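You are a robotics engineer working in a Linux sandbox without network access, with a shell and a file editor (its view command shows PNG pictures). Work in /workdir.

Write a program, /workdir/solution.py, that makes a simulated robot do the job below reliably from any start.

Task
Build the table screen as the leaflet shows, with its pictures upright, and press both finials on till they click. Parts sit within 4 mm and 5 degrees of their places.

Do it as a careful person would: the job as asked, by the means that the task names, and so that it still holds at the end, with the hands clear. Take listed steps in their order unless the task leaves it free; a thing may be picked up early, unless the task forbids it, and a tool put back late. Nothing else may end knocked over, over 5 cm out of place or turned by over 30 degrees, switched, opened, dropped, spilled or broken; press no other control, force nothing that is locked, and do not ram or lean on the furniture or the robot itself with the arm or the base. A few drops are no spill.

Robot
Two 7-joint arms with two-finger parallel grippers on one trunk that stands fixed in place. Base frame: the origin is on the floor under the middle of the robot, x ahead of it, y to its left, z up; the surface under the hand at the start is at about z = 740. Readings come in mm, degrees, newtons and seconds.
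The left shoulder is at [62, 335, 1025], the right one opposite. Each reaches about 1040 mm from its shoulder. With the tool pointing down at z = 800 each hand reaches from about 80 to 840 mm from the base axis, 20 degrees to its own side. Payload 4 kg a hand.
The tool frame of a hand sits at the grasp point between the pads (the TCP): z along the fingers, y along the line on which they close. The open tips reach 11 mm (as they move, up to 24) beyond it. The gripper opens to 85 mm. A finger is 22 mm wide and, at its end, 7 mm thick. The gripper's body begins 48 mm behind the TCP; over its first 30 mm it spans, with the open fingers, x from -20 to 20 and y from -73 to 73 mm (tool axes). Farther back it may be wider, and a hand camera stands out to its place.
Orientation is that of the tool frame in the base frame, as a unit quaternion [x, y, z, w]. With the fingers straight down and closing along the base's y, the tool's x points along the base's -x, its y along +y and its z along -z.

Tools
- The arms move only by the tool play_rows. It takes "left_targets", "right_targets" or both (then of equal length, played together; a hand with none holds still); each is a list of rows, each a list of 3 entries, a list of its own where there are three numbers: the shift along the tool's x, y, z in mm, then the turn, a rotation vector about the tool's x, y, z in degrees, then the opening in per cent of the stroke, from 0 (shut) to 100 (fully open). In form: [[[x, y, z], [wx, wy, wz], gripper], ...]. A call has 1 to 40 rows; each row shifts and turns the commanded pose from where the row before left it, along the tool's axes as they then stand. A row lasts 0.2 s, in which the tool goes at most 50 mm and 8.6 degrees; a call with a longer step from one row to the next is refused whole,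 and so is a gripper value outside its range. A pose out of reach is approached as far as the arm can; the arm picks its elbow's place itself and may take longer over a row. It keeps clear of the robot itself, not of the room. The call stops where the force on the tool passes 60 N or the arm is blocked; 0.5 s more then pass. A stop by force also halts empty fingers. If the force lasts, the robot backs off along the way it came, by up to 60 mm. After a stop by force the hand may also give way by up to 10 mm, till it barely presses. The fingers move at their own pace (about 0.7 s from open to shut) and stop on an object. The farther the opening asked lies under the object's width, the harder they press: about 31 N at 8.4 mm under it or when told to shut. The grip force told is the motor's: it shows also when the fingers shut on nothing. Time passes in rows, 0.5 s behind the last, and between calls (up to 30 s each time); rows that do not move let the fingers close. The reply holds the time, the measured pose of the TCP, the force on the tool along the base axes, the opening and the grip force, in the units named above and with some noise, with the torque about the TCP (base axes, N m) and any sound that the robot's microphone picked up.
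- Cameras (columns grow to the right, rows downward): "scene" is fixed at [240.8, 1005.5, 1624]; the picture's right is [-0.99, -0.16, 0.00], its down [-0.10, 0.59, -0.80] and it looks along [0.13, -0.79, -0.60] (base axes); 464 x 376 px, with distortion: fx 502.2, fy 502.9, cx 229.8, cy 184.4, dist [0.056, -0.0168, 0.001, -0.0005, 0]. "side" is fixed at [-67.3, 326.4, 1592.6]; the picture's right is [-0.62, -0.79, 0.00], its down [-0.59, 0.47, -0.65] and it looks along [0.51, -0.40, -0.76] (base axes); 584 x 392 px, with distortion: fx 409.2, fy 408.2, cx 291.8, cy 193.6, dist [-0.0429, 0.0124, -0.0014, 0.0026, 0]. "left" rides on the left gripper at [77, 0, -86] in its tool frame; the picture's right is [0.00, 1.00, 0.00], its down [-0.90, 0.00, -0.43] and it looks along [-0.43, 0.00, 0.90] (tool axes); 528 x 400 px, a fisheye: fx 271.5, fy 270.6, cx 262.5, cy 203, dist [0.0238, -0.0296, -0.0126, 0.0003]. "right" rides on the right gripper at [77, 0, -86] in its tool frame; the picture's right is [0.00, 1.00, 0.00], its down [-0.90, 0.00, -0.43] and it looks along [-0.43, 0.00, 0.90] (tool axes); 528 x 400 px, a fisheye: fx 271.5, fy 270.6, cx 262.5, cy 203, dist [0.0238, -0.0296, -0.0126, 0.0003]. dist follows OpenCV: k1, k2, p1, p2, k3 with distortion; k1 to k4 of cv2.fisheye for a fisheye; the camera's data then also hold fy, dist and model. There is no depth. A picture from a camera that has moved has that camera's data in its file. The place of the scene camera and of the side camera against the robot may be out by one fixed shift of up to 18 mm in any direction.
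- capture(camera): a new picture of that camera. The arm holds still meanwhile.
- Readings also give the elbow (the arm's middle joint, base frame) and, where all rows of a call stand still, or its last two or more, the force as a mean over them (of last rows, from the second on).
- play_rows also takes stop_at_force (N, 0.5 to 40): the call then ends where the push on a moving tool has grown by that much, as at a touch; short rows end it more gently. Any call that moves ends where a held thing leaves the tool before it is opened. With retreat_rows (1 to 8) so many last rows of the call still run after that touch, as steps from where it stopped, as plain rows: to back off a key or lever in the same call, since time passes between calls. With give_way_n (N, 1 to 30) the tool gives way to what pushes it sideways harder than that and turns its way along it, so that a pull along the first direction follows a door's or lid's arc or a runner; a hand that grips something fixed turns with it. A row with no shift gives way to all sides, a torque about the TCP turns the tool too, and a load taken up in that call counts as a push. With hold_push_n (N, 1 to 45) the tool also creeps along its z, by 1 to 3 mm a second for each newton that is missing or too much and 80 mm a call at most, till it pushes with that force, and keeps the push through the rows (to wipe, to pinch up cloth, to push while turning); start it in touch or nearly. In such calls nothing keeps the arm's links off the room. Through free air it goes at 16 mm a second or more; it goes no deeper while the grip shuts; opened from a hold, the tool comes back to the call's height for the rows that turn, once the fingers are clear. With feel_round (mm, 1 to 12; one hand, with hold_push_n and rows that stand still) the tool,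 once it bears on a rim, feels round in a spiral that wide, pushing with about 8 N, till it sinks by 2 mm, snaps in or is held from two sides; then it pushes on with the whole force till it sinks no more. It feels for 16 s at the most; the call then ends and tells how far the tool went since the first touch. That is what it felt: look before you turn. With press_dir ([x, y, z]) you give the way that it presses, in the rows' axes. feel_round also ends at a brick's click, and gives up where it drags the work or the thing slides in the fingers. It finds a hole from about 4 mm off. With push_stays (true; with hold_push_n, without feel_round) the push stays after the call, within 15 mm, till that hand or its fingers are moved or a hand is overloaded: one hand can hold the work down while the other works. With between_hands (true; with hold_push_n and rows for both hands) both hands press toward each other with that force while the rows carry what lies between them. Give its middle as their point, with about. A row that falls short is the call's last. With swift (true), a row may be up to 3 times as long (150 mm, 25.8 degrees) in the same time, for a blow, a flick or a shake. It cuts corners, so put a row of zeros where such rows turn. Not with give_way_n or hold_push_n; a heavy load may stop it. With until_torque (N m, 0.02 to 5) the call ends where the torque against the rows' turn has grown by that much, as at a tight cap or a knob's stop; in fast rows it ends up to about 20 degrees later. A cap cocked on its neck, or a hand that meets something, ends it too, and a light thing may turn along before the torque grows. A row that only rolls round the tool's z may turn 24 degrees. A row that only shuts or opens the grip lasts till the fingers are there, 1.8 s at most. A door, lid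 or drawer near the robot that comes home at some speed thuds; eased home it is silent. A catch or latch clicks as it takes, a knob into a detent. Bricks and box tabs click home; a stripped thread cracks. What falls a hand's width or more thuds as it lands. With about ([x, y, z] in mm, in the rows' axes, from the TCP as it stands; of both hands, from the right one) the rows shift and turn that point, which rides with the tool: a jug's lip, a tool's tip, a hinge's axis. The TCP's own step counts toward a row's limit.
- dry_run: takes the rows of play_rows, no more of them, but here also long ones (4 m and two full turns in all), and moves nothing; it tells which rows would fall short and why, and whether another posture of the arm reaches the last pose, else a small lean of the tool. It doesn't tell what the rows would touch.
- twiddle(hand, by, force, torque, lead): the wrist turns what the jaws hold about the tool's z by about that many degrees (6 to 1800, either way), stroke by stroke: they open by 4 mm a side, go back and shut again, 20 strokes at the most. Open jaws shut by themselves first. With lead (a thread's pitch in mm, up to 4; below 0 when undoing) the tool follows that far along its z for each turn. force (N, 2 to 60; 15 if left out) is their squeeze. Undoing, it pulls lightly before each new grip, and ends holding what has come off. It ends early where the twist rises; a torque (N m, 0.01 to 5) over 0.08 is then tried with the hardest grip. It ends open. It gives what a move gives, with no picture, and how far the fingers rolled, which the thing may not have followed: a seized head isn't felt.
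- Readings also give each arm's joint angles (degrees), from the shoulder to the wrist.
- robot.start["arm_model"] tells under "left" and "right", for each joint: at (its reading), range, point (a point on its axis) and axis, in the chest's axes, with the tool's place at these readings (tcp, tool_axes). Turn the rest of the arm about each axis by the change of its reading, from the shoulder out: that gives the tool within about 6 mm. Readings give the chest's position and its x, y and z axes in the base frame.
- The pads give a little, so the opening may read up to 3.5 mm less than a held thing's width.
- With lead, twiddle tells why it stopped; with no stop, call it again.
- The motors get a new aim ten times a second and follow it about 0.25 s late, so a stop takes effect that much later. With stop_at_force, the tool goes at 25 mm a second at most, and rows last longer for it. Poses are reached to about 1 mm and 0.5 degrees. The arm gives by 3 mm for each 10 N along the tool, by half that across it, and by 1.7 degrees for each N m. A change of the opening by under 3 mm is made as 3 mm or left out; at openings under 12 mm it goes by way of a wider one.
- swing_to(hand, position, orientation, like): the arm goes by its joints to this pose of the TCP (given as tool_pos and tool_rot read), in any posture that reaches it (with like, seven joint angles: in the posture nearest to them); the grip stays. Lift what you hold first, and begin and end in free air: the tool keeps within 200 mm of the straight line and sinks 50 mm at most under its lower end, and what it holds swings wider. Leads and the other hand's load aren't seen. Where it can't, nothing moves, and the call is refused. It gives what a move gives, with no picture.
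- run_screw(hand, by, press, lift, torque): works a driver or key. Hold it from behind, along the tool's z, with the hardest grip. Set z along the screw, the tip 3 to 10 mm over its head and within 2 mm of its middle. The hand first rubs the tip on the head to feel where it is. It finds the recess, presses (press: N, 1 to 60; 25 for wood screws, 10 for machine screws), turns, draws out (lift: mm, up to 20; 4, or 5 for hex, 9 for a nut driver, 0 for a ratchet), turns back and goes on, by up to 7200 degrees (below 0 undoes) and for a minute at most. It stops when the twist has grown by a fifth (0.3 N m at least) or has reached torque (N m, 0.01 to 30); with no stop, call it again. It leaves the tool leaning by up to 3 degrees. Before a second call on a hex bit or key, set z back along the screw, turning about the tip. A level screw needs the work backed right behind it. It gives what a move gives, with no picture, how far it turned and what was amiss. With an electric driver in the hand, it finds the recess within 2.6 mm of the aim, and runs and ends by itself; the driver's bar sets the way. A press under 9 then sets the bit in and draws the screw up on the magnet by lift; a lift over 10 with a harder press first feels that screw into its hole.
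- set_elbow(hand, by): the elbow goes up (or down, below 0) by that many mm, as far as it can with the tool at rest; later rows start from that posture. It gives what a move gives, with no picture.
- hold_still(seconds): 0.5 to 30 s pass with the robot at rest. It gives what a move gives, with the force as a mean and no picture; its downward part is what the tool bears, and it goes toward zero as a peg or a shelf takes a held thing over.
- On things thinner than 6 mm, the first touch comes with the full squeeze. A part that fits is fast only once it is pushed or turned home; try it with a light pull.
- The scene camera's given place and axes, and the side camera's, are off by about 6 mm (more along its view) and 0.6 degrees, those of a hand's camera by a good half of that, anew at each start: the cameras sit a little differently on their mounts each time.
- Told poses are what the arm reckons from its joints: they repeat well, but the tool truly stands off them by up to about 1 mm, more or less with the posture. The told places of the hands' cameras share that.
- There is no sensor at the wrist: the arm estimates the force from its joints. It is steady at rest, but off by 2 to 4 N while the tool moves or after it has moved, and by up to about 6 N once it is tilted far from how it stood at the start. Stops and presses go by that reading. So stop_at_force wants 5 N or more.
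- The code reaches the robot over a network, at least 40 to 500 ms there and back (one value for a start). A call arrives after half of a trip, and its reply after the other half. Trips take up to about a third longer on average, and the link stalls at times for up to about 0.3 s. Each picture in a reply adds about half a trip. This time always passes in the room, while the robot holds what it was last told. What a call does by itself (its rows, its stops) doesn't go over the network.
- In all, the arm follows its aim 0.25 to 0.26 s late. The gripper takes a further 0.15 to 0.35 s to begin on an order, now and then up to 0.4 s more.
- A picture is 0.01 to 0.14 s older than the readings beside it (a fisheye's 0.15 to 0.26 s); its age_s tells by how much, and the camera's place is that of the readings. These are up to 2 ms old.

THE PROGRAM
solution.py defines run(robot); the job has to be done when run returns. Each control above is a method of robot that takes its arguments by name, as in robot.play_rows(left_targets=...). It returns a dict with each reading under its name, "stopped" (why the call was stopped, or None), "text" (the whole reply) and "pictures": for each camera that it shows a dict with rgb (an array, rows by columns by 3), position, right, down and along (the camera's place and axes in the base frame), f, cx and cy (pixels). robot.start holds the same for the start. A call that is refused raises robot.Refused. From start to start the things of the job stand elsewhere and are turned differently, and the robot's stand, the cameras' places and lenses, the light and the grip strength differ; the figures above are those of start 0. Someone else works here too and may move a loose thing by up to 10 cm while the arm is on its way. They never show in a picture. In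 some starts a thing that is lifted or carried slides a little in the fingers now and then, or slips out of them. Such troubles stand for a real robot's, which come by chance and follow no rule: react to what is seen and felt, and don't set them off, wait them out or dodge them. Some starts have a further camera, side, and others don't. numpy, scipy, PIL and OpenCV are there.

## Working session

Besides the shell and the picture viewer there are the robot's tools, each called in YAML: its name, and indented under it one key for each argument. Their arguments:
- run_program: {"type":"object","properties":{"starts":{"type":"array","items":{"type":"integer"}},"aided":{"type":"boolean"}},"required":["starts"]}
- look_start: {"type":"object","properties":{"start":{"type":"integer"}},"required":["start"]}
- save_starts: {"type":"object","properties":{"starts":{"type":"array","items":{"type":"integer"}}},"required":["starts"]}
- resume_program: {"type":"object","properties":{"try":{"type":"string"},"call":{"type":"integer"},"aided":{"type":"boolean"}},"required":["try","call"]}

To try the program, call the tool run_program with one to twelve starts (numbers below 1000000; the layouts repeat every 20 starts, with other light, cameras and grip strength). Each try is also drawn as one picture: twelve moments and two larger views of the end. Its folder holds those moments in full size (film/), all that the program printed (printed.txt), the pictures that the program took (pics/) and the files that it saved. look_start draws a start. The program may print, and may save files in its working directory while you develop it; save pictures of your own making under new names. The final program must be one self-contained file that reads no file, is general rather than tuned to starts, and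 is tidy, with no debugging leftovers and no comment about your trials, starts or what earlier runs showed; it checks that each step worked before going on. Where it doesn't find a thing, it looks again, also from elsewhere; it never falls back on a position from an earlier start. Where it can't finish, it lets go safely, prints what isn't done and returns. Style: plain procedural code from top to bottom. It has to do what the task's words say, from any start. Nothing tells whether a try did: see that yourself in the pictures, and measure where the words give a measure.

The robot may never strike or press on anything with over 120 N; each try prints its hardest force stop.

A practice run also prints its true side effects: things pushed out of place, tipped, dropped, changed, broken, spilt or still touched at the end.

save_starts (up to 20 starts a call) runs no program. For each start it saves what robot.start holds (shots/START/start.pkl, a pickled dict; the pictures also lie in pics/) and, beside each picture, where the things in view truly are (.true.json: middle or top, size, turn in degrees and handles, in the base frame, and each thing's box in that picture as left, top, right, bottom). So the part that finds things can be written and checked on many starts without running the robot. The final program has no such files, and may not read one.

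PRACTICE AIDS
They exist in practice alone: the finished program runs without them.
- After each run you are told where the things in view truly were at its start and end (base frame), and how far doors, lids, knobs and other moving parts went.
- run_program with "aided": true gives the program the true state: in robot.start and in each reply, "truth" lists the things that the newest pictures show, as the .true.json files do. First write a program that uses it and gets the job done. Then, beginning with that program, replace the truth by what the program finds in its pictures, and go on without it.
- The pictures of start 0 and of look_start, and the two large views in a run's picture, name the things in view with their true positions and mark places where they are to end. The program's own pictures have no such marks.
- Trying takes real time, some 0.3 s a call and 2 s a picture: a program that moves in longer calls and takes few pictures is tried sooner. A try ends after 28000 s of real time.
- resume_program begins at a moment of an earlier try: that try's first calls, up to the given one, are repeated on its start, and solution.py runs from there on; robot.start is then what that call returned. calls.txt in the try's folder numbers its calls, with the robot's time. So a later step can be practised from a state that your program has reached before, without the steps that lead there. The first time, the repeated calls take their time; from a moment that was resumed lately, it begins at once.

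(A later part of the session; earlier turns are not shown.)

```bash
cd /workdir; for s in 40 41 42 43 44 45 46 47 48 50 52 53; do grep -v stop: runs/023_start$s/notes.txt | awk -v s=$s '/DROP/{if(l)print l; l=s": "$3" "$4" "$5" "$6" "$7" "$8; n=0; next} l&&n<5&&/around|HAND OVER|LAID|TROUBLE| grip | seat /{ if($0~/slipped/)next; x=$0; sub(/^\[[0-9]* t[0-9]*\] /,"",x); sub(/ d \[[^]]*\]/,"",x); sub(/\|.*/,"",x); l=l" | "substr(x,1,62); n++; if($0~/ seat /)n=9} END{print l}'; done | grep -v -e "DROP brace" | cut -c1-330; OMP_NUM_THREADS=1 python3 tools/why.py 023_start40 $(grep "no way to take" runs/023_start40/notes.txt | head -1 | sed 's/\[\([0-9]*\).*/\1/')
```

```text
40: DROP post lift [ 502. -226. | seat_part TROUBLE the right hand did not arrive: stopped in ro | fit_part TROUBLE the right hand did not arrive: stopped in row | seat_part TROUBLE the post has slid in the fingers | fit_part TROUBLE the post has slid in the fingers | seat_part TROUBLE the post has slid in the fingers
40: DROP narrow panel 0.7 [ 437. | around - narrow panel 0.0 0.82 E[-1.3 -0.5  0. ] y-0.0 t90.0/9 | grip l narrow panel 40.0 cost 3.0 | grip r narrow panel 5.6 cost 1.0 | HAND OVER True | seat r narrow panel 0.0 0.94 E[-2.5  0.2  0.3] y-0.0 t0.0/0 
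40: DROP finial 0.7 [ 289. -130. | around - finial 0.0 0.71 E[-0.3 -0.4  0.7] y-96.5 t83.5/88  | grip r finial 30.4 cost -14.949516821028926 | LAID DOWN | around - finial 0.0 0.82 E[-0.4  0.   1.5] y-96.6 t83.4/88  | grip r finial 17.7 cost 0.5
40: DROP finial lift [ 339. -143. | around - finial 0.0 0.68 E[-0.9  0.5  0.3] y98.9 t89.0/88  | fit_part TROUBLE there is no way to take the finial | around - finial 0.0 0.73 E[-0.8  0.5  0.3] y97.8 t89.0/88  | fit_part TROUBLE there is no way to take the finial | around - finial 0.0 0.61 E[-1.2  0.6  0.3] y97.9 t89.0/88 
41: DROP post 1 [ 263. 65. | around - post 0.0 0.52 E[205.3 310.7 -52.8] y121.3 t90.1/119  | fit_part TROUBLE there is no way to take the post | around - post 0.0 0.56 E[128.4 254.3 -46.6] y154.7 t88.7/119  | fit_part TROUBLE there is no way to take the post | around - post 0.0 0.53 E[133.8 242.6 -46.6] y157.2 t88.7/119 
43: DROP post 0.3 [ 565. -248. | around - post 0.0 0.6 E[  35.5  387.4 -104. ] y-178.3 t90.0/0  | fit_part TROUBLE there is no way to take the post | around - post 0.0 0.57 E[  34.2  385.8 -104. ] y-170.7 t90.0/0 | fit_part TROUBLE there is no way to take the post | around - post 0.0 0.59 E[  17.6  341.3 -104. ] y173.1 t90.0/0 
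44: DROP top rail 1 [ 477. | around - finial 0.0 0.61 E[0.3 0.8 0.3] y-95.2 t89.0/88  | grip r finial 17.6 cost 0.0 | seat r finial 0.0 0.77 E[-1.1 -0.8 -0.3] y75.8 t0.1/0 
44: DROP finial 1 [ 600. -120. | around - finial 0.0 0.78 E[-2.2  0.7  0.3] y95.8 t89.0/88  | grip r finial 18.0 cost 2.0 | seat r finial 0.0 0.82 E[-3.   0.3 -1.3] y0.9 t0.1/0 
45: DROP narrow panel 0 [ 508. | grip l narrow panel 5.6 cost 1.0 | seat l narrow panel 0.0 0.87 E[-0.9  0.4  0.2] y-0.0 t0.1/0 
45: DROP top rail lift [383. 245. | around - top rail 0.0 0.74 E[-0.8  1.   0.7] y0.3 t90.3/90  | grip l top rail 12.0 cost 15.0 | grip r top rail 22.0 cost 0.0 | HAND OVER True | seat r top rail 0.0 0.83 E[ 0.5 -0.6  0.1] y0.0 t0.0/0 
45: DROP finial 0.5 [ 472. -132. | around - finial 0.0 0.56 E[-0.3 -1.   0.3] y-96.4 t89.0/88  | grip r finial 17.6 cost 0.0 | seat r finial 0.0 0.65 E[ 0.7 -0.5 -1.1] y125.2 t0.1/0 
46: DROP narrow panel 0 [ 454. | grip l narrow panel 5.6 cost 1.0 | seat l narrow panel 0.0 0.92 E[-0.5 -0.1  0.6] y0.1 t0.1/0 
46: DROP middle rail 0 [ 392. | around - middle rail 0.0 0.85 E[ 1.   0.2 -0.2] y-0.5 t0.0/0  | around - middle rail 0.0 0.77 E[-0.2  0.7  0.4] y-0.4 t0.8/0  | grip l middle rail 16.7 cost 1.0 | seat l middle rail 0.0 0.65 E[-0.5  0.8  0.3] y0.1 t0.1/0 
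46: DROP top rail lift [312. 426. | around - top rail 0.0 0.67 E[0.6 0.6 0. ] y0.2 t0.0/0  | grip l top rail 22.0 cost 1.0 | around - top rail 0.0 0.69 E[0.6 0.4 0. ] y0.2 t0.0/0  | grip l top rail 22.0 cost 1.0 | seat l top rail 0.0 0.9 E[-0.2  1.3  0.1] y0.1 t0.0/0 
47: DROP top rail 0.7 [ 464. | around - top rail 0.0 0.79 E[-0.9  0.2  0.6] y-0.2 t103.9/104  | grip l top rail 12.0 cost 15.0 | grip r top rail 22.0 cost 0.0 | HAND OVER True | seat r top rail 0.0 0.89 E[-0.7 -0.3  0.4] y-0.2 t0.1/0 
47: DROP finial 0 [ 379. -363. | around - finial 0.0 0.73 E[-0.6  1.   0.9] y96.0 t85.4/88  | grip r finial 17.6 cost 0.5 | seat r finial 0.0 0.64 E[-0.8 -0.5 -0.3] y-138.9 t0.0/0 
47: DROP finial 1 [ 600. -120. | around - finial 0.0 0.85 E[-1.7  0.6  0.3] y-91.2 t89.0/88  | grip l finial 18.0 cost 2.5 | seat l finial 0.0 0.86 E[ 0.5  1.1 -1.1] y49.3 t0.0/0 
48: DROP narrow panel lift [523. 418. | grip l narrow panel 5.6 cost 1.0 | seat l narrow panel 0.0 0.78 E[-0.7  0.5  0.6] y-0.3 t0.0/0 
48: DROP middle rail 0 [ 461. | around - middle rail 0.0 0.62 E[0.5 1.3 1.2] y-0.1 t2.3/0  | grip l middle rail 17.2 cost 1.0 | seat l middle rail 0.0 0.72 E[1.1 0.5 0.4] y-0.2 t0.0/0 
52: DROP post 0 [ 615. -370. | grip r post 20.0 cost 0.0 | seat r post 0.0 0.79 E[ 0.7 -0.4  0.5] y-0.1 t0.1/0 
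52: DROP narrow panel 0.5 [ 533. | around - narrow panel 0.0 0.69 E[-0.3 -0.1  0.7] y-0.3 t91.8/9 | grip l narrow panel 40.0 cost 3.0 | grip r narrow panel 5.6 cost 1.0 | HAND OVER True | seat r narrow panel 0.0 0.95 E[0.9 1.  0.3] y-0.1 t0.1/0 
52: DROP top rail 0 [401. 169. | around - top rail 0.0 0.77 E[0.  0.7 0. ] y0.1 t0.0/0  | grip l top rail 22.0 cost 0.0 | seat l top rail 0.0 0.89 E[-0.8  0.4  0.1] y-0.2 t0.0/0 
52: DROP finial 1 [292. -60. 981.] | around - finial 0.0 0.64 E[0.1 0.2 0.9] y-95.8 t84.6/88  | grip r finial 17.6 cost -8.532062273454585 | LAID DOWN | around - finial 0.0 0.8 E[-0.3 -0.3  1.1] y-96.0 t84.7/88  | grip r finial 17.6 cost 1.5
survey 747
[ 349.05 -140.52  749.25] [-0.99 -0.14  0.02] [('base', np.float64(14.3), array([-130.06,  -49.54,    9.25]), array([-0.7 ,  0.71,  0.02])), ('brace', np.float64(28.6), array([ 21.04, -50.06, -23.75]), array([-0.71, -0.7 ,  0.02])), ('post board', np.float64(4.6), array([-83.3 , 134.07,   9.25]), array([-0.99, -0.14,  0.02]))]
0 0.8742234706878662
there is no way to take the finial
```

```bash
cd /workdir; cat > tools/t14.py <<'EOF'
import sys; sys.path.insert(0,'tools')
from dbg import *
m=module(); R=Run(m,'023_start40')
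sn=[x for x in R.S if x[1]>=747][0]; R.restore(sn)
it=[i for i in m.of_kind('finial') if 'seat' not in i][0]; others=m.things_about(it)
print(m.middle_of(m.the_base()), m.heading(m.the_base()['pose'][:3,0]))
lw=m.heading(it['pose'][:3,2])
for yaw in (60,75,90,105,120,240,255,270,285,300):
  for lean in (0,10,-10,20,-20,30,-30,45,-45):
    pose=m.tool_at(*m.middle_of(it),lw+yaw,lean)@m.shift(z=3-m.tip_reach(29))
    h=m.hand_at(pose,37)
    d=sorted((round(m.distance_between(o,h),1),o['kind']) for o in others)[:2]
    if yaw in (90,270): print(yaw,lean,[(float(a),b) for a,b in d])
EOF
OMP_NUM_THREADS=1 python3 tools/t14.py
```

```text
[387.54  -6.77 756.52] 53.09551039938482
90 0 [(-19.0, 'post'), (-13.1, 'top rail')]
90 10 [(-12.2, 'post'), (-3.4, 'plum panel')]
90 -10 [(-26.3, 'top rail'), (-21.0, 'finial')]
90 20 [(-0.7, 'post board'), (3.4, 'table')]
90 -20 [(-41.2, 'finial'), (-40.6, 'top rail')]
90 30 [(-1.4, 'post board'), (1.9, 'table')]
90 -30 [(-38.7, 'post'), (-34.5, 'plum panel')]
90 45 [(-2.2, 'post board'), (-0.1, 'table')]
90 -45 [(-19.7, 'post'), (-19.6, 'middle rail')]
270 0 [(-0.1, 'post board'), (1.3, 'post')]
270 10 [(-26.3, 'top rail'), (-21.0, 'finial')]
270 -10 [(-0.3, 'post board'), (5.2, 'table')]
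270 20 [(-41.2, 'finial'), (-40.6, 'top rail')]
270 -20 [(-0.7, 'post board'), (3.4, 'table')]
270 30 [(-38.7, 'post'), (-34.5, 'plum panel')]
270 -30 [(-1.4, 'post board'), (1.9, 'table')]
270 45 [(-19.7, 'post'), (-19.6, 'middle rail')]
270 -45 [(-2.2, 'post board'), (-0.1, 'table')]
```

```bash
cd /workdir; cat > /tmp/e1.py <<'EOF'
exec(open('/workdir/tools/ed.py').read())
# ---- rests
sub(A,'RESTS = {"brace": [turn(x=90), turn(x=-90)], "post"','RESTS = {"brace": [turn(x=90), turn(x=-90), turn(y=-90)],\n         "post"')
# ---- limits
sub(C,'''def comfortable(hand, joints, others, margin=7.0):
    """Clear of the joints' stops, of singular postures and of others, with the elbow high."""
    if joints is None:
        return False
    limits = arms[hand]["range"]
    if (joints < limits[:, 0] + margin).any() or (joints > limits[:, 1] - margin).any() or min(
            joints[3] - 10, abs(joints[5])) < margin:
        return False
''','''def slack(hand, joints):
    """The least angle between a joint and one of its stops."""
    low, high = arms[hand]["range"].T
    return min(*(joints - low), *(high - joints))


def comfortable(hand, joints, others, margin=7.0):
    """Clear of the joints' stops, of singular postures and of others, with the elbow high."""
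    if joints is None or min(slack(hand, joints), joints[3] - 10, abs(joints[5])) < margin:
        return False
''')
sub(C,'''    crossing = max(0, -SIDE[hand] * wrist_at(poses[0])[1] - 100)
    return np.inf if joints is None else abs(joints[2]) / 25 + max(0, abs(joints[4]) - 80) / 8 + crossing / 60
''','''    if joints is None:
        return np.inf
    crossing = max(0, -SIDE[hand] * wrist_at(poses[0])[1] - 100)
    return abs(joints[2]) / 25 + max(0, abs(joints[4]) - 80) / 8 + max(0, 20 - slack(hand, joints)) / 6 + crossing / 60
''')
sub(C,'''    poses, limits = line(first, second, int(gap(first, second)[0] / 25) + 1), arms[hand]["range"]
''','''    poses = line(first, second, int(gap(first, second)[0] / 25) + 1)
''')
sub(C,'''abs(joints - before).max() > 40 or (joints < limits[:, 0] + 2).any() or (
                joints > limits[:, 1] - 2).any():''','''abs(joints - before).max() > 40 or slack(hand, joints) < 2:''')
cut(C,'def park(','def reach(','''def park(robot, hand, wanted=()):
    """Takes the hand up to its own side, away from the poses that the other one wants.
    Where no whole way can be planned, it first rises a little and leaves the joints to the robot."""
    for _ in range(3):
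        for (x, y, z), yaw in product(PARKING, (100, 180, 0)):
            pose = tool_at(x, SIDE[hand] * y, z, SIDE[hand] * yaw)
            if clearance_along(hand, [pose], [hand_at(one, 85) for one in wanted]) > 40 and (
                    max(gap(aimed(hand), pose)) < 3 or travel(robot, hand, pose)):
                return
        rise, others = line(aimed(hand), shift(z=50) @ aimed(hand), 5), obstacles(hand)
        if clearance_along(hand, rise, others) < min(10, clearance_along(hand, [aimed(hand)], others) - 2):
            break
        move(robot, hand, rise[-1], 8, stop_at_force=10)
    raise Trouble(f"the {hand} hand has no clear way out")


''')
sub(C,'''DOWN = turn(y=180)
''','''DOWN = turn(y=180)
PARKING = (430, 480, 1100), (400, 350, 1100), (300, 380, 1050), (330, 620, 1100), (520, 330, 1180), (500, 200, 1180)
''')
# ---- free search
sub(D,'''def top_view(kind, rest, cell):''','''def unexplained(kind, views):
    """For each view: how much each pixel looks like this kind of thing, and whether nothing known is there."""
    known = [item for item in scene if item["kind"] not in ("table", *(RACKS if kind not in RACKS else ()))]
    return [(view, likeness(view, MAIN_STUFF.get(kind, WOOD)), unhidden(view, known)) for view in views]


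def coloured(kind, stuff):
    return np.isin(stuff, [ENAMEL, BRASS] if kind.endswith("panel") else [MAIN_STUFF.get(kind, WOOD), DARK])


def top_view(kind, rest, cell):''')
sub(D,'''    inside = np.isin(stuff, [ENAMEL, BRASS] if kind.endswith("panel") else [MAIN_STUFF.get(kind, WOOD), DARK])
    away''','''    inside = coloured(kind, stuff)
    away''')
sub(D,'''    known = [item for item in scene if item["kind"] not in ("table", *(RACKS if kind not in RACKS else ()))]
    images = [(view, likeness(view, MAIN_STUFF.get(kind, WOOD)), unhidden(view, known)) for view in views]

    @lru''','''    images = unexplained(kind, views)

    @lru''')
cut(D,'''    peaks.sort(key=lambda peak: -peak[0])''','def laid_down','''    return [laid_down(kind, pose) for pose in best_distinct(kind, [peak for peak in peaks if peak[0] > 0.15], count)]


def best_distinct(kind, peaks, count):
    """Of some (score, pose), the poses with the best scores that are not much alike."""
    peaks, chosen = sorted(peaks, key=lambda peak: -peak[0]), []
    for score, pose in peaks:
        item = thing(kind, pose)
        if score > 0.6 * peaks[0][0] and len(chosen) < count and all(
                np.any(np.array(gap(likest(item, other), other)) > (30, 25)) for other in chosen):
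            chosen.append(pose)
    return chosen


def skin(kind):
    """Points spread evenly over a part's coloured faces, from its middle, and the axis along which each one faces."""
    form, points, normals = SHAPES[kind], [], []
    span = np.arange(-20, 21) * np.sqrt(form["half"] @ np.roll(form["half"], 1) / 25)
    for normal in np.vstack([np.eye(3), -np.eye(3)]):
        eye, across = form["middle"] + 1e5 * normal, frame(form["middle"], normal, np.roll(normal, 1))
        rays = unit(carry(across, grid(span, span, 0).reshape(-1, 3)) - eye)
        distance, stuff, _ = cast(eye, rays, [thing(kind, np.eye(4))])
        points += list((eye + rays * distance[:, None])[coloured(kind, stuff)] - form["middle"])
        normals += [normal] * (len(points) - len(normals))
    return np.array(points), np.array(normals)


def search_freely(kind, views, area, count):
    """The same as search for a part that may stand or lean anyhow: poses drawn by chance are improved step by step."""
    images = [(view, free * (like - 0.45)) for view, like, free in unexplained(kind, views)]
    (points, normals), chance = skin(kind), np.random.default_rng(0)

    def gain(spots, facing=None):
        total = 0.0
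        for view, image in images:
            pixels = project(view, spots)
            shown = 1 if facing is None else np.maximum(0, (facing * unit(view["pose"][:3, 3] - spots)).sum(-1))
            total = total + shown * in_picture(view, pixels) * sample(image, pixels)
        return total

    spots = chance.uniform(*np.array([*area, (TABLE, TABLE + 220)]).T, (600, 600, 3))
    spots = spots.reshape(-1, 3)[np.argsort(-gain(spots).ravel())[:50]]
    turns = np.tile(np.eye(3), (len(spots), 1, 1))
    for spread in np.geomspace(1, 0.03, 16):
        steps = chance.normal(size=(len(spots), 40, 6)) * spread * np.minimum(1, np.arange(40))[:, None]
        spots = spots[:, None] + steps[..., :3] * SHAPES[kind]["radius"] / 4
        turns = turns[:, None] @ Rotation.from_rotvec(1.5 * steps[..., 3:].reshape(-1, 3)).as_matrix().reshape(-1, 40, 3, 3)
        across = turns.reshape(-1, 3, 3).transpose(0, 2, 1)
        gains = gain(points @ across + spots.reshape(-1, 1, 3), normals @ across).sum(1).reshape(-1, 40)
        gains, spots, turns = (values[np.arange(len(gains)), gains.argmax(1)] for values in (gains, spots, turns))
    poses = [frame(spot, axes[:, 2], axes[:, 1]) @ shift(*-SHAPES[kind]["middle"]) for spot, axes in zip(spots, turns)]
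    return best_distinct(kind, zip(gains, poses), count)


''')
EOF
python3 /tmp/e1.py; cat > tools/t15.py <<'EOF'
import sys; sys.path.insert(0,'tools')
from dbg import *
from evalr import views_between
# free search on a survey: RUN:k:kind
for arg in sys.argv[1:]:
    run,k,kind=arg.split(':'); m=module(); R=Run(m,run)
    S=[(x,(R.S+[(0,len(R.L)-1)])[j+1][1]) for j,x in enumerate(R.S) if x[0]=='survey']
    sn,end=S[int(k)]; R.restore(sn); V,truth=views_between(m,R,sn[1],end); R.truth=truth
    m.find_base(V,m.WHOLE_TABLE)
    print(run,k,sn[1],sorted({(tuple(t['centre']),t['yaw'],t['tilt']) for t in truth if t['name']==NAME.get(kind,kind)}))
    t=time.time(); P=m.search_freely(kind,V,((150,900),(-720,720)),6); print('t',time.time()-t,len(m.skin(kind)[0]))
    for p in P:
        it=m.thing(kind,p); f=m.best_match(kind,V,[p])
        print('  ',m.middle_of(it),round(np.degrees(np.arccos(p[2,2]))),round(m.heading(p[:3,0])),'->',f and (m.middle_of(f),round(np.degrees(np.arccos(min(1,f['pose'][2,2])))),round(m.heading(f['pose'][:3,0])),round(f['share'],2)))
EOF
OMP_NUM_THREADS=1 python3 tools/t15.py 023_start42:1:brace 023_start42:2:brace 023_start50:1:brace 023_start43:1:post 023_start41:2:post
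```

```text
023_start42 1 42 [((340.0, -48.0, 778.0), -145.0, 0), ((396.0, -416.0, 789.0), -100.0, 0), ((407.0, -355.0, 789.0), -100.0, 0), ((418.0, -294.0, 789.0), -100.0, 0)]
t 3.9354193210601807 112
   [338.37 -49.44 776.95] 3 -57 -> (array([339.66, -48.79, 778.87]), 0, -54, np.float64(0.85))
   [332.91 -41.36 770.88] 36 127 -> (array([331.66, -41.49, 770.41]), 33, 133, np.float64(0.6))
   [334.83 -45.1  784.74] 117 -67 -> (array([337.12, -44.19, 784.74]), 117, -71, np.float64(0.58))
   [330.25 -36.15 776.04] 146 120 -> (array([332.1 , -34.94, 776.04]), 146, 118, np.float64(0.47))
   [332.31 -40.64 787.42] 154 124 -> (array([332.91, -39.19, 787.42]), 154, 127, np.float64(0.43))
023_start42 2 116 [((268.0, 13.0, 798.0), -164.0, 0), ((274.0, 49.0, 806.0), -111.0, 35), ((311.0, 2.0, 763.0), -154.0, 90), ((396.0, -416.0, 789.0), -100.0, 0)]
t 3.9474527835845947 112
   [308.92  -0.11 762.98] 88 -119 -> (array([310.8 ,   0.98, 762.98]), 88, -117, np.float64(0.77))
   [305.91  11.22 755.23] 91 31 -> (array([309.57,   8.83, 749.62]), 79, -49, np.float64(0.43))
   [295.42  10.46 758.8 ] 72 173 -> (array([298.88,  12.55, 756.2 ]), 75, 156, np.float64(0.44))
   [309.49  -3.05 751.97] 51 -77 -> (array([313.86,  -5.01, 743.54]), 47, -62, np.float64(0.55))
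   [306.01   1.86 755.13] 124 -10 -> None
   [304.04   6.31 753.1 ] 146 -42 -> None
023_start50 1 40 [((381.0, -194.0, 763.0), -96.0, 90), ((404.0, -317.0, 789.0), -85.0, 0), ((409.0, -379.0, 789.0), -85.0, 0), ((414.0, -441.0, 789.0), -85.0, 0)]
t 3.9320993423461914 112
   [ 385.98 -187.69  748.64] 101 68 -> (array([ 385.3 , -186.03,  748.64]), 101, 71, np.float64(0.65))
   [ 382.18 -198.64  759.57] 87 -79 -> (array([ 380.84, -194.33,  759.57]), 87, -75, np.float64(0.7))
   [ 384.9  -188.07  756.66] 97 73 -> (array([ 383.57, -187.56,  756.66]), 97, 76, np.float64(0.59))
   [ 382.86 -200.58  755.11] 94 -86 -> (array([ 381.62, -201.26,  755.11]), 94, -86, np.float64(0.58))
   [ 374.43 -196.34  754.47] 26 -172 -> (array([ 371.44, -191.74,  756.96]), 26, -167, np.float64(0.68))
   [ 377.24 -194.15  742.76] 66 18 -> (array([ 376.48, -190.03,  742.76]), 66, 25, np.float64(0.55))
023_start43 1 221 [((338.0, -65.0, 854.0), 61.0, 0), ((562.0, -247.0, 850.0), -161.0, 0)]
t 7.979557037353516 219
   [ 561.14 -255.08  841.53] 179 170 -> (array([ 563.08, -247.8 ,  848.08]), 180, -169, np.float64(0.67))
   [ 559.06 -249.62  848.77] 1 -131 -> (array([ 563.2 , -247.78,  851.37]), 0, -160, np.float64(0.75))
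   [ 562.96 -251.53  851.15] 1 -79 -> (array([ 563.24, -247.72,  851.15]), 1, -75, np.float64(0.67))
   [ 560.73 -250.47  844.  ] 4 -180 -> (array([ 563.29, -247.69,  850.63]), 0, -165, np.float64(0.7))
   [ 563.55 -250.95  847.21] 3 27 -> (array([ 563.36, -247.99,  852.61]), 0, 19, np.float64(0.63))
   [ 562.3  -246.31  849.93] 1 -33 -> (array([ 562.55, -250.52,  849.93]), 1, -40, np.float64(0.39))
023_start41 2 252 [((187.0, 70.0, 794.0), -127.0, 119), ((187.0, 70.0, 794.0), -126.0, 119), ((396.0, -23.0, 854.0), 147.0, 0)]
t 7.925246477127075 219
   [178.24  73.29 790.17] 60 59 -> (array([186.05,  73.91, 792.6 ]), 61, 59, np.float64(0.54))
   [183.17  72.24 794.46] 118 111 -> (array([185.47,  68.89, 794.46]), 118, 111, np.float64(0.68))
   [182.01  70.64 789.69] 116 -113 -> (array([187.37,  69.95, 795.33]), 119, -125, np.float64(0.65))
   [183.81  74.76 792.79] 60 -68 -> (array([188.25,  71.97, 794.64]), 61, -69, np.float64(0.52))
   [183.91  72.31 792.14] 63 -14 -> (array([193.07,  69.8 , 797.65]), 62, 31, np.float64(0.56))
   [183.02  62.06 787.59] 113 167 -> (array([183.34,  69.36, 790.38]), 117, -146, np.float64(0.45))
```

```bash
cd /workdir; cat > /tmp/e2.py <<'EOF'
exec(open('/workdir/tools/ed.py').read())
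sub(A,'''def tip_reach(''','''# Turns about its middle after which a part looks nearly the same.
NEARLY_ALIKE = {"post": [turn(z=a) @ turn(x=b) for a in (0, 90, 180, 270) for b in (0, 180)],
                "narrow panel": [turn(), turn(y=180)], "plum panel": [turn(), turn(y=180)],
                "finial": [turn(), turn(x=180)]}


def tip_reach(''')
s=open(A).read().replace(')]}\n\n\n# Turns about',')]}\n# Turns about'); open(A,'w').write(s)
sub(D,'WHOLE_TABLE = (190, 900)','WHOLE_TABLE = (170, 900)')
sub(D,'''SURE_MATCH = 0.52
''','''SURE_MATCH = 0.52
CLOSE_MATCH = 0.7
''')
sub(D,'''def best_match(kind''','''def tilts_to_try(kind, views, pose):
    """Whether a thing is fitted as level as it is supposed to be, free to tilt, or both."""
    if kind not in RESTS or len(views) == 1:
        return [False]
    rests = any(np.allclose(abs(pose[2, :3]), abs(rest[2, :3]), atol=0.02) for rest in RESTS[kind] + [turn()])
    return [False, True] if rests else [True]


def best_match(kind''')
sub(D,'''    for pose, may_tilt in product(guesses, (False, True) if kind in RESTS and len(views) > 1 else (False,)):
''','''    for pose, may_tilt in ((pose, tilt) for pose in guesses for tilt in tilts_to_try(kind, views, pose)):
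''')
cut(D,'def find_loose','def survey','''def find_loose(kind, views, guesses, area):
    """The best fit of a loose part: as guessed, resting somewhere in the area or, failing that, in any pose there."""
    found = best_match(kind, views, guesses + search(kind, views, area, 5))
    if found and found["share"] > CLOSE_MATCH:
        return found
    leaning = best_match(kind, views, search_freely(kind, views, area, 6))
    return max(filter(None, (found, leaning)), key=lambda item: item["share"], default=None)


def number_missing(kind):
    return sum(part == kind for part, _ in SEATS) - len(of_kind(kind))


def find_parts(views, places):
    """Adds the loose parts to the scene: first those that are in their supposed (kind, pose), then the others."""
    kinds = "post", "plum panel", "narrow panel", "brace", "top rail", "middle rail", "finial"
    guesses = {kind: [pose for part, pose in places if part == kind] for kind in kinds}
    for kind in kinds:
        for pose in guesses[kind]:
            item = number_missing(kind) and best_match(kind, views, [pose])
            if item and item["share"] > SURE_MATCH:
                scene.append(item)
    for kind in kinds:
        for _ in range(number_missing(kind)):
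            item = find_loose(kind, views, guesses[kind], WHOLE_TABLE)
            if item:
                scene.append(item)


''')
cut(D,'''    if first_time:
        calibrate(views)
    else:''',None,'''    slots += [(item["kind"], item["pose"]) for item in old if item["kind"] in RESTS and "seat" not in item]
    if first_time:
        calibrate(views)
    else:
        kind, seat = SEATS[len(seated())]
        item = thing(kind, the_base()["pose"] @ seat)
        if (kind != "finial" or clicked()) and sits_in(nearest_views(views, middle_of(item)), item, seat):
            scene.append(item)
        else:
            slots.append((kind, the_base()["pose"] @ seat))
    find_parts(views, slots)
''')
cut(E,'def turned_about_middle','def viewpoints','''def find_again(item, find):
    """Puts a loose part where find() has it. Tells how far it is from where it was supposed to be; infinite if lost."""
    supposed = item["pose"]
    scene[:] = things_about(item)
    found = find()
    scene.append(item)
    if not found:
        return np.inf, np.inf
    item["pose"] = found["pose"] if item["kind"] == "finial" else likest(found, supposed)
    return gap(*(pose @ shift(*item["shape"]["middle"]) for pose in (supposed, item["pose"])))


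def look_closely(robot, hand, item):
    views = look(robot, hand)
    return find_again(item, lambda: best_match(item["kind"], views, [item["pose"]]))


def tell_apart(item, views):
    """The best fit of a part near where it was, with all the ways round tried that look nearly the same."""
    kind, middle = item["kind"], shift(*item["shape"]["middle"])
    found = find_loose(kind, views, [item["pose"]], around(item, 130))
    return found and best_match(kind, views, [found["pose"] @ middle @ other @ inverse(middle)
                                              for other in NEARLY_ALIKE.get(kind, [turn()])])


''')
sub(E,'''        if (clearance_along(hand, poses + line(*poses[1:], 3), others) > 20''','''        if (clearance_along(hand, poses + line(*poses[1:], 3), scene) > 20''')
cut(E,'''    def guesses():
        poses = search''','''    hand, poses = next(viewpoints''','')
sub(E,'find_again(item, views, guesses, MATCH)[0]','find_again(item, lambda: tell_apart(item, views))[0]')
sub(E,'(0, 10, -10)):','(0, 10, -10, 20, -20, 35, -35)):')
sub(E,'''((-3, 0, 32), X, [Y, -Y], 30, (3,), (0,))],''','''((4.5, 0, 8), X, [Y, -Y], 45, (3,), (0,)),
              ((4, 0, 6), Y, [X, -X], 10, (4,), WIDE_LEANS)],''')
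sub(E,'''            pose = shift(z=heights.max() + 0.3 - corners[:, 2].min()) @ tool
''','''            lowest = min(corners[:, 2].min() - 0.3, TABLE - tip_reach(arm["width"]) - 1)
            pose = shift(z=heights.max() - lowest) @ tool
''')
EOF
python3 /tmp/e2.py; cat tools/t8.py | head -40; export OMP_NUM_THREADS=1; time python3 tools/evalr.py 023_start42:1:2 023_start50:1:2 023_start43:1 023_start41:2 023_start53:2:3
```

```text
import sys; sys.path.insert(0,'tools')
from dbg import *
m=module(); spy(m)
run,name,call=sys.argv[1],sys.argv[2],int(sys.argv[3])
R=Run(m,run); sn=[x for x in R.S if x[0]==name and x[1]<call][-1]
a=R.restore(sn); item=[x for x in a if isinstance(x,dict) and 'shape' in x][0]
bo=m.best_of
def best_of(views,it,g,fr):
    for p in g if len(g)<7 else []:
        sh=bo(views,it,[p],fr); print(round(sh,2),m.step_between(g[0],it['pose']))
    return bo(views,it,g,fr)
m.best_of=best_of
try: print(getattr(m,name)(R,*a))
except m.Trouble as e: print(e)
print(m.middle_of(item),R.true(item))
V=m.VIEWS
pack([draw(m,v,[item],m.scene+[w['gripper'] for w in V],3,crop=True,gain=float(os.environ.get("G",1))) for v in V])
023_start42 s1 31s | finial err 4 sh 0.49
023_start42 s2 45s | brace err 11 sh 0.56 | brace err 383 sh 0.52 | middle rail err 68 sh 0.42
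023_start50 s1 41s
023_start50 s2 16s | brace err 22 sh 0.53
023_start43 s1 17s
023_start41 s2 6s | post board err 1 sh 0.45 | post err 376 sh 0.65
023_start53 2 TROUBLE the base is not to be seen
023_start53 3 TROUBLE the base is not to be seen
real	1m21.694s
user	2m38.323s
sys	0m1.496s
```

```bash
cd /workdir; export OMP_NUM_THREADS=1; grep -v stop: runs/023_start53/notes.txt | sed -n 14,36p | cut -c1-330; grep -v stop: runs/023_start42/notes.txt | sed -n 1,24p | cut -c1-380;  python3 tools/evalr.py 023_start41:1
```

```text
[102 t210] close r brace [0.18 1.06] 0.78 d [ 0.2  0.1 -0.  -0.  -0.   1.1] E[ 1.2 -0.5  0.7] y0.6 t0.0/0 
[106 t217] grip r brace 10.1 cost 1.0
[111 t233] DROP brace 0 [ 413. -301. 1009.]
[114 t237] seat_part TROUBLE the brace slipped out of the right hand
[114 t237] fit_part TROUBLE the brace slipped out of the right hand
[141 t311] survey [('base', 0), ('brace', 0.83), ('brace', 0.81), ('leaflet', 0.77), ('post boa', 0.68), ('panel bo', 0.77), ('post', 0.81), ('post', 0.77), ('plum pan', 0.85), ('narrow p', 0.85), ('brace', 0.8), ('brace', 0.87), ('top rail', 0.66), ('middle r', 0.62), ('finial', 0.55), ('finial', 0.6)]
[146 t332] close r brace [0.27 0.76] 0.8 d [-0.2 -0.2 -0.  -0.   0.  -0.8] E[ 0.3 -0.7  0.7] y-0.3 t0.0/0 
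[150 t339] grip r brace 10.1 cost 0.0
[158 t358] meas r brace 1.0 0.69 d [-1.8 -0.9  0.7  0.   0.9  0. ] E[ 0.2 -0.5  0. ] y-0.1 t1.0/0 | base E[ 0.  -1.   0.4] y0.0 t0.1/0
[163 t364] meas r brace 1.0 0.74 d [ 0.5  0.   0.4  0.   1.9 -0. ] E[ 1.  -0.2  0.6] y-0.1 t2.0/1 | base E[-0.1 -1.1  0.8] y0.1 t0.1/0
[168 t370] meas r brace 1.0 0.69 d [-0.9  0.1  0.2  0.  -3.1  0. ] E[ 0.2 -0.9  0. ] y-0.1 t2.8/3 | base E[-0.4 -1.   0.9] y0.0 t0.1/0
[175 t380] seat r brace 0.0 0.6 d [ 0.2 -0.1 -0.5 -0.   0.2  0.1] E[ 0.3 -1.1 -0.6] y0.0 t0.0/0 | base E[-0.3 -1.1  0.3] y0.0 t0.0/0
[181 t396] close r brace [0.73 0.42] 0.81 d [-0.7  0.  -0.   0.   0.   0.4] E[ 0.4 -0.1  0.7] y0.4 t0.0/0 
[185 t403] grip r brace 10.1 cost 0.0
[187 t408] DROP brace 0 [ 409. -362.  974.]
[190 t412] seat_part TROUBLE the brace slipped out of the right hand
[190 t412] fit_part TROUBLE the brace slipped out of the right hand
[218 t498] survey [('base', 0), ('brace', 0.83), ('brace', 0.81), ('brace', 0.8), ('leaflet', 0.75), ('post boa', 0.77), ('panel bo', 0.78), ('post', 0.77), ('post', 0.76), ('plum pan', 0.86), ('narrow p', 0.85), ('brace', 0.66), ('top rail', 0.71), ('middle r', 0.63), ('finial', 0.67), ('finial', 0.49)]
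[228 t526] around - brace 0.0 0.73 d [ 0.7 -0.2 -0.7 -0.  -0.1  0. ] E[ 0.6 -0.3  0.2] y-138.9 t97.5/97 
[233 t543] close r brace [0.93 0.09] 0.8 d [-0.5  0.2  0.8  0.   0.1 -0. ] E[ 0.7 -1.3  0.2] y-138.8 t97.5/97 
[237 t550] grip r brace 30.0 cost -9.823808343211915
[242 t565] LAID DOWN
[251 t575] around - brace 0.0 0.75 d [ -4.8 -14.7  -4.  -18.8 -29.4  -6.8] E[ 0.4 -1.5 -0. ] y62.4 t90.0/90 
[28 t58] survey [('base', 0), ('leaflet', 0.76), ('post boa', 0.82), ('panel bo', 0.78), ('post', 0.8), ('post', 0.83), ('plum pan', 0.85), ('narrow p', 0.79), ('brace', 0.84), ('brace', 0.79), ('brace', 0.75), ('brace', 0.89), ('top rail', 0.74), ('middle r', 0.7), ('finial', 0.61), ('finial', 0.53)]
[33 t83] close r brace [0.85 0.6 ] 0.87 d [-0.2 -0.8 -0.   0.   0.  -0.6] E[-0.4 -1.5  0.6] y-0.4 t0.0/0 
[37 t89] grip r brace 9.9 cost 0.0
[39 t96] DROP brace 0.7 [333. -41. 872.]
[42 t100] seat_part TROUBLE the brace slipped out of the right hand
[42 t100] fit_part TROUBLE the brace slipped out of the right hand
[69 t169] survey [('base', 0), ('leaflet', 0.73), ('post boa', 0.76), ('panel bo', 0.78), ('post', 0.81), ('post', 0.83), ('plum pan', 0.85), ('narrow p', 0.8), ('brace', 0.84), ('brace', 0.77), ('brace', 0.9), ('brace', 0.41), ('top rail', 0.75), ('middle r', 0.39), ('finial', 0.6), ('finial', 0.56)]
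[74 t193] close r brace [0.46 0.63] 0.82 d [ 0.3  0.3  0.  -0.   0.  -0.6] E[-0.3 -0.4  0.7] y-0.8 t0.0/0 
[78 t200] grip r brace 9.9 cost 0.0
[84 t213] meas r brace 1.0 0.85 d [ 0.4  0.5  0.5 -0.   0.1 -0. ] E[ 0.7 -0.9  1.1] y0.3 t0.0/0 | base E[ 0.5 -1.3  0.8] y0.1 t0.0/0
[89 t218] meas r brace 1.0 0.84 d [ 0.4  0.2  0.3  0.  -0.4  0. ] E[ 1.  -0.6  0.8] y0.3 t0.5/0 | base E[ 0.8 -1.5  0.9] y0.1 t0.0/0
[94 t223] meas r brace 1.0 0.8 d [-0.5 -0.3 -0.  -0.   0.4  0. ] E[ 1.  -0.8  1. ] y0.3 t0.4/1 | base E[ 0.6 -1.3  0.7] y0.1 t0.0/0
[101 t232] seat r brace 0.0 0.78 d [ 0.3 -0.7 -0.2 -0.  -0.2 -0.2] E[ 0.4 -1.3 -0. ] y0.1 t0.0/0 | base E[ 0.1 -1.5  0.8] y0.1 t0.0/0
[105 t241] close r brace [0.75 0.1 ] 0.84 d [ 0.6  0.4  0.  -0.   0.  -0.1] E[-0.3 -0.4  0.7] y-0.2 t0.0/0 
[109 t248] grip r brace 9.9 cost 0.0
[113 t275] DROP brace 1 [253.  64. 938.]
[116 t279] seat_part TROUBLE the brace slipped out of the right hand
[116 t279] fit_part TROUBLE the brace slipped out of the right hand
[143 t345] survey [('base', 0), ('brace', 0.84), ('leaflet', 0.76), ('post boa', 0.63), ('panel bo', 0.78), ('post', 0.79), ('post', 0.85), ('plum pan', 0.83), ('narrow p', 0.81), ('brace', 0.91), ('brace', 0.46), ('brace', 0.42), ('top rail', 0.73), ('middle r', 0.72), ('finial', 0.58), ('finial', 0.63)]
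[152 t373] look_around TROUBLE the brace is no longer where it was
[152 t373] fit_part TROUBLE the brace is no longer where it was
[179 t433] survey [('base', 0), ('brace', 0.84), ('leaflet', 0.69), ('post boa', 0.64), ('panel bo', 0.82), ('post', 0.8), ('post', 0.83), ('plum pan', 0.82), ('narrow p', 0.9), ('brace', 0.92), ('brace', 0.66), ('brace', 0.44), ('top rail', 0.65), ('middle r', 0.53), ('finial', 0.59), ('finial', 0.64)]
[188 t458] look_around TROUBLE the brace is no longer where it was
[188 t458] fit_part TROUBLE the brace is no longer where it was
023_start41 s1 25s
```

```bash
cd /workdir; cat > tools/t16.py <<'EOF'
import sys; sys.path.insert(0,'tools')
from dbg import *
from evalr import views_between
m=module(); R=Run(m,sys.argv[1])
S=[(x,(R.S+[(0,len(R.L)-1)])[j+1][1]) for j,x in enumerate(R.S) if x[0]=='survey']
sn,end=S[int(sys.argv[2])]; R.restore(sn); V,truth=views_between(m,R,sn[1],end); R.truth=truth
print(sn[1],end,len(V),m.middle_of(m.the_base()),R.true(m.the_base()), len(R.files), len(glob.glob(R.d+'/pics/*.png')))
pack([draw(m,v,[m.the_base()],m.scene,scale=1) for v in V],width=1600)
EOF
python3 tools/t16.py 023_start53 2; ls runs/023_start53/pics | head -12; ls runs/023_start53/pics | tail -3
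```

```text
190 218 8 [442.71  94.92 756.34] {'name': 'screen base', 'centre': [443.0, 96.0, 756.0], 'size': [192.0, 124.0, 33.0], 'yaw': -39.0, 'tilt': 0, 'foot_top_z': [740.0, 773.0]} 285 289
000_left.json
000_left.png
000_right.json
000_right.png
000_scene.json
000_scene.png
000_side.json
000_side.png
004_left.json
004_left.png
008_left.json
008_left.png
994_right.png
998_right.json
998_right.png
```

```bash
cd /workdir; python3 - <<'EOF'
exec(open('/workdir/tools/ed.py').read())
sub('/workdir/tools/dbg.py',"""fs=sorted(f for f in glob.glob(s.d+'/pics/*.png') if not os.path.basename(f).startswith('000'))""","""fs=sorted((f for f in glob.glob(s.d+'/pics/*.png') if not os.path.basename(f).startswith('000')),key=lambda f:int(os.path.basename(f).split('_')[0]))""")
EOF
cat > tools/t17.py <<'EOF'
"""replays look_around fits: RUN[:first k]"""
import sys; sys.path.insert(0,'/workdir/tools')
from dbg import *
from multiprocessing import Pool
def one(arg):
    run,*ks=arg.split(':'); m=module(); R=Run(m,run); out=[]
    for j,sn in enumerate(R.S):
        if sn[0]!='look_around' or (ks and not any(int(k)-12<sn[1]<=int(k) for k in ks)): continue
        it=R.restore(sn)[0]; end=(R.S+[(0,len(R.L)-1)])[j+1][1]; V=[];T=[]
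        for i in range(sn[1]+1,end+1):
            if R.L[i][0]=='hold_still' and len(V)<3 and R.L[i+1][0]=='capture': R.i=i-1; V+=m.look(R,R.L[i+1][1]['camera']); T+=R.truth
        if len(V)<3: continue
        if os.environ.get('KIND') and it['kind'] not in os.environ['KIND']: continue
        R.truth=T; t=time.time(); box=[]
        d=m.find_again(it,lambda:box.append(m.tell_apart(it,V)) or box[0]); tr=R.true(it)
        ax=it['pose'][:3,2] if it['kind']=='finial' else it['pose'][:3,0]
        out.append(f"{run} {sn[1]} {it['kind']} {time.time()-t:.0f}s moved {np.array(d)} sh {box[0]['share'] if box[0] else 0:.2f} E {m.middle_of(it)-tr['centre'] if tr else None} tilt {np.degrees(np.arccos(min(1,it['pose'][2,2]))):.0f}/{tr and tr['tilt']} up {it['pose'][2,:3]}")
        if os.environ.get('DRAW'): pack([draw(m,v,[it],m.scene,3,crop=True) for v in V])
    return out
if __name__=='__main__':
    for o in Pool(2).imap(one,sys.argv[1:]):
        for l in o: print(l,flush=True)
EOF
export OMP_NUM_THREADS=1; python3 tools/evalr.py 023_start53:2:3;  python3 tools/t17.py 023_start42 023_start50 023_start53:228:251:273
```

```text
023_start53 s2 31s | finial err 5 sh 0.49
023_start53 s3 27s
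023_start42 143 brace 1s moved [ 90.32 173.38] sh 0.54 E [ 0.62 -1.13 -0.64] tilt 92/90 up [ 1.   -0.01 -0.03]
023_start42 179 brace 3s moved [24.64 90.02] sh 0.61 E [ 0.44 -1.35 -0.5 ] tilt 90/90 up [ 1. -0. -0.]
023_start42 215 brace 3s moved [ 37.81 129.48] sh 0.67 E [ 1.31 -0.53  1.53] tilt 34/35 up [-0.56  0.01  0.83]
023_start42 277 brace 3s moved [ 88.15 174.31] sh 0.72 E [ 0.11 -0.62  0.27] tilt 91/90 up [ 1.   -0.03 -0.01]
023_start42 313 brace 1s moved [ 89.18 177.16] sh 0.76 E [ 0.96 -1.22 -0.75] tilt 92/90 up [ 1.    0.01 -0.03]
023_start42 349 brace 3s moved [ 99.06 174.14] sh 0.67 E [ 0.38 -0.55 -0.35] tilt 89/90 up [ 1.   -0.01  0.01]
023_start42 385 brace 1s moved [ 90.27 173.01] sh 0.59 E [ 0.08 -0.65  0.08] tilt 90/90 up [ 1.   -0.02 -0.  ]
023_start42 421 brace 3s moved [ 89.39 172.85] sh 0.73 E [ 0.31 -0.61 -0.19] tilt 91/90 up [ 1.   -0.03 -0.01]
023_start50 68 brace 4s moved [inf inf] sh 0.00 E [  3.02  11.16 -18.  ] tilt 90/90 up [-0. -1.  0.]
023_start50 106 brace 3s moved [inf inf] sh 0.00 E [  2.2   11.92 -18.  ] tilt 90/90 up [-0. -1.  0.]
023_start50 144 brace 1s moved [23.06 90.02] sh 0.88 E [-0.38 -0.68 -0.5 ] tilt 90/90 up [ 1. -0. -0.]
023_start50 180 brace 3s moved [13.88 95.83] sh 0.56 E [  3.68  -2.83 -19.02] tilt 112/90 up [-0.92  0.08 -0.37]
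023_start50 218 brace 1s moved [21.65 90.11] sh 0.74 E [-0.64 -0.57 -0.5 ] tilt 90/90 up [ 1.  0. -0.]
023_start50 256 brace 3s moved [21.6  89.39] sh 0.76 E [-0.94 -0.74  0.25] tilt 91/90 up [ 1.   -0.01 -0.02]
023_start50 294 brace 1s moved [23.09 90.36] sh 0.81 E [-0.24 -0.85 -0.83] tilt 90/90 up [ 1.    0.01 -0.  ]
023_start53 218 brace 3s moved [1.03 0.5 ] sh 0.68 E [ 0.68 -0.34  0.51] tilt 98/97 up [ 0.11  0.98 -0.14]
023_start53 242 brace 1s moved [16.01 35.55] sh 0.74 E [ 0.38 -1.49 -0.  ] tilt 90/90 up [ 0.  1. -0.]
023_start53 264 brace 1s moved [1.35 0.29] sh 0.76 E [ 1.08 -0.58  0.  ] tilt 90/90 up [ 0.  1. -0.]
```

```bash
cd /workdir; export OMP_NUM_THREADS=1; cat > /tmp/t.py <<'EOF'
import sys; sys.path.insert(0,'/workdir/tools')
from dbg import *
m=module(); R=Run(m,'023_start50'); ims=[]
for c in (106,180):
    j=[j for j,s in enumerate(R.S) if s[0]=='look_around' and s[1]==c][0]; sn=R.S[j]; it=R.restore(sn)[0]; V=[];T=[]
    for i in range(c+1,c+14):
        if R.L[i][0]=='hold_still' and len(V)<3: R.i=i-1; V+=m.look(R,R.L[i+1][1]['camera']); T+=R.truth
    R.truth=T; print(m.middle_of(m.the_base()),R.true(m.the_base())['centre'],m.middle_of(it),R.true(it)['centre'])
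    m.scene[:]=m.things_about(it)
    P=m.search('brace',V,m.around(it,130),5); print([(m.middle_of(m.thing('brace',p)).round(),p[2,:3].round(1)) for p in P])
    for v,like,free in m.unexplained('brace',V):
        ims.append(draw(m,v,[m.the_base()],m.scene,1)); ims.append(Image.fromarray((np.dstack([like,like*free,free*.4])*255).astype(np.uint8)).rotate(180))
pack([i.resize((400,303)) for i in ims],width=1620)
EOF
python3 /tmp/t.py
```

```text
[442.03 -92.08 756.52] [442.0, -91.0, 756.0] [ 383.2  -182.08  745.  ] [381.0, -194.0, 763.0]
[(array([ 459., -118.,  762.]), array([1., 0., 0.])), (array([ 437., -136.,  762.]), array([1., 0., 0.])), (array([ 451., -142.,  762.]), array([1., 0., 0.])), (array([ 463., -132.,  762.]), array([1., 0., 0.])), (array([ 445., -142.,  762.]), array([1., 0., 0.]))]
[441.91 -92.35 756.52] [442.0, -91.0, 756.0] [ 383.88 -183.01  745.  ] [381.0, -194.0, 763.0]
[(array([ 452., -101.,  762.]), array([1., 0., 0.])), (array([ 448., -115.,  762.]), array([1., 0., 0.])), (array([448., -99., 762.]), array([1., 0., 0.])), (array([ 454., -111.,  762.]), array([1., 0., 0.])), (array([ 448., -115.,  762.]), array([1., 0., 0.]))]
```

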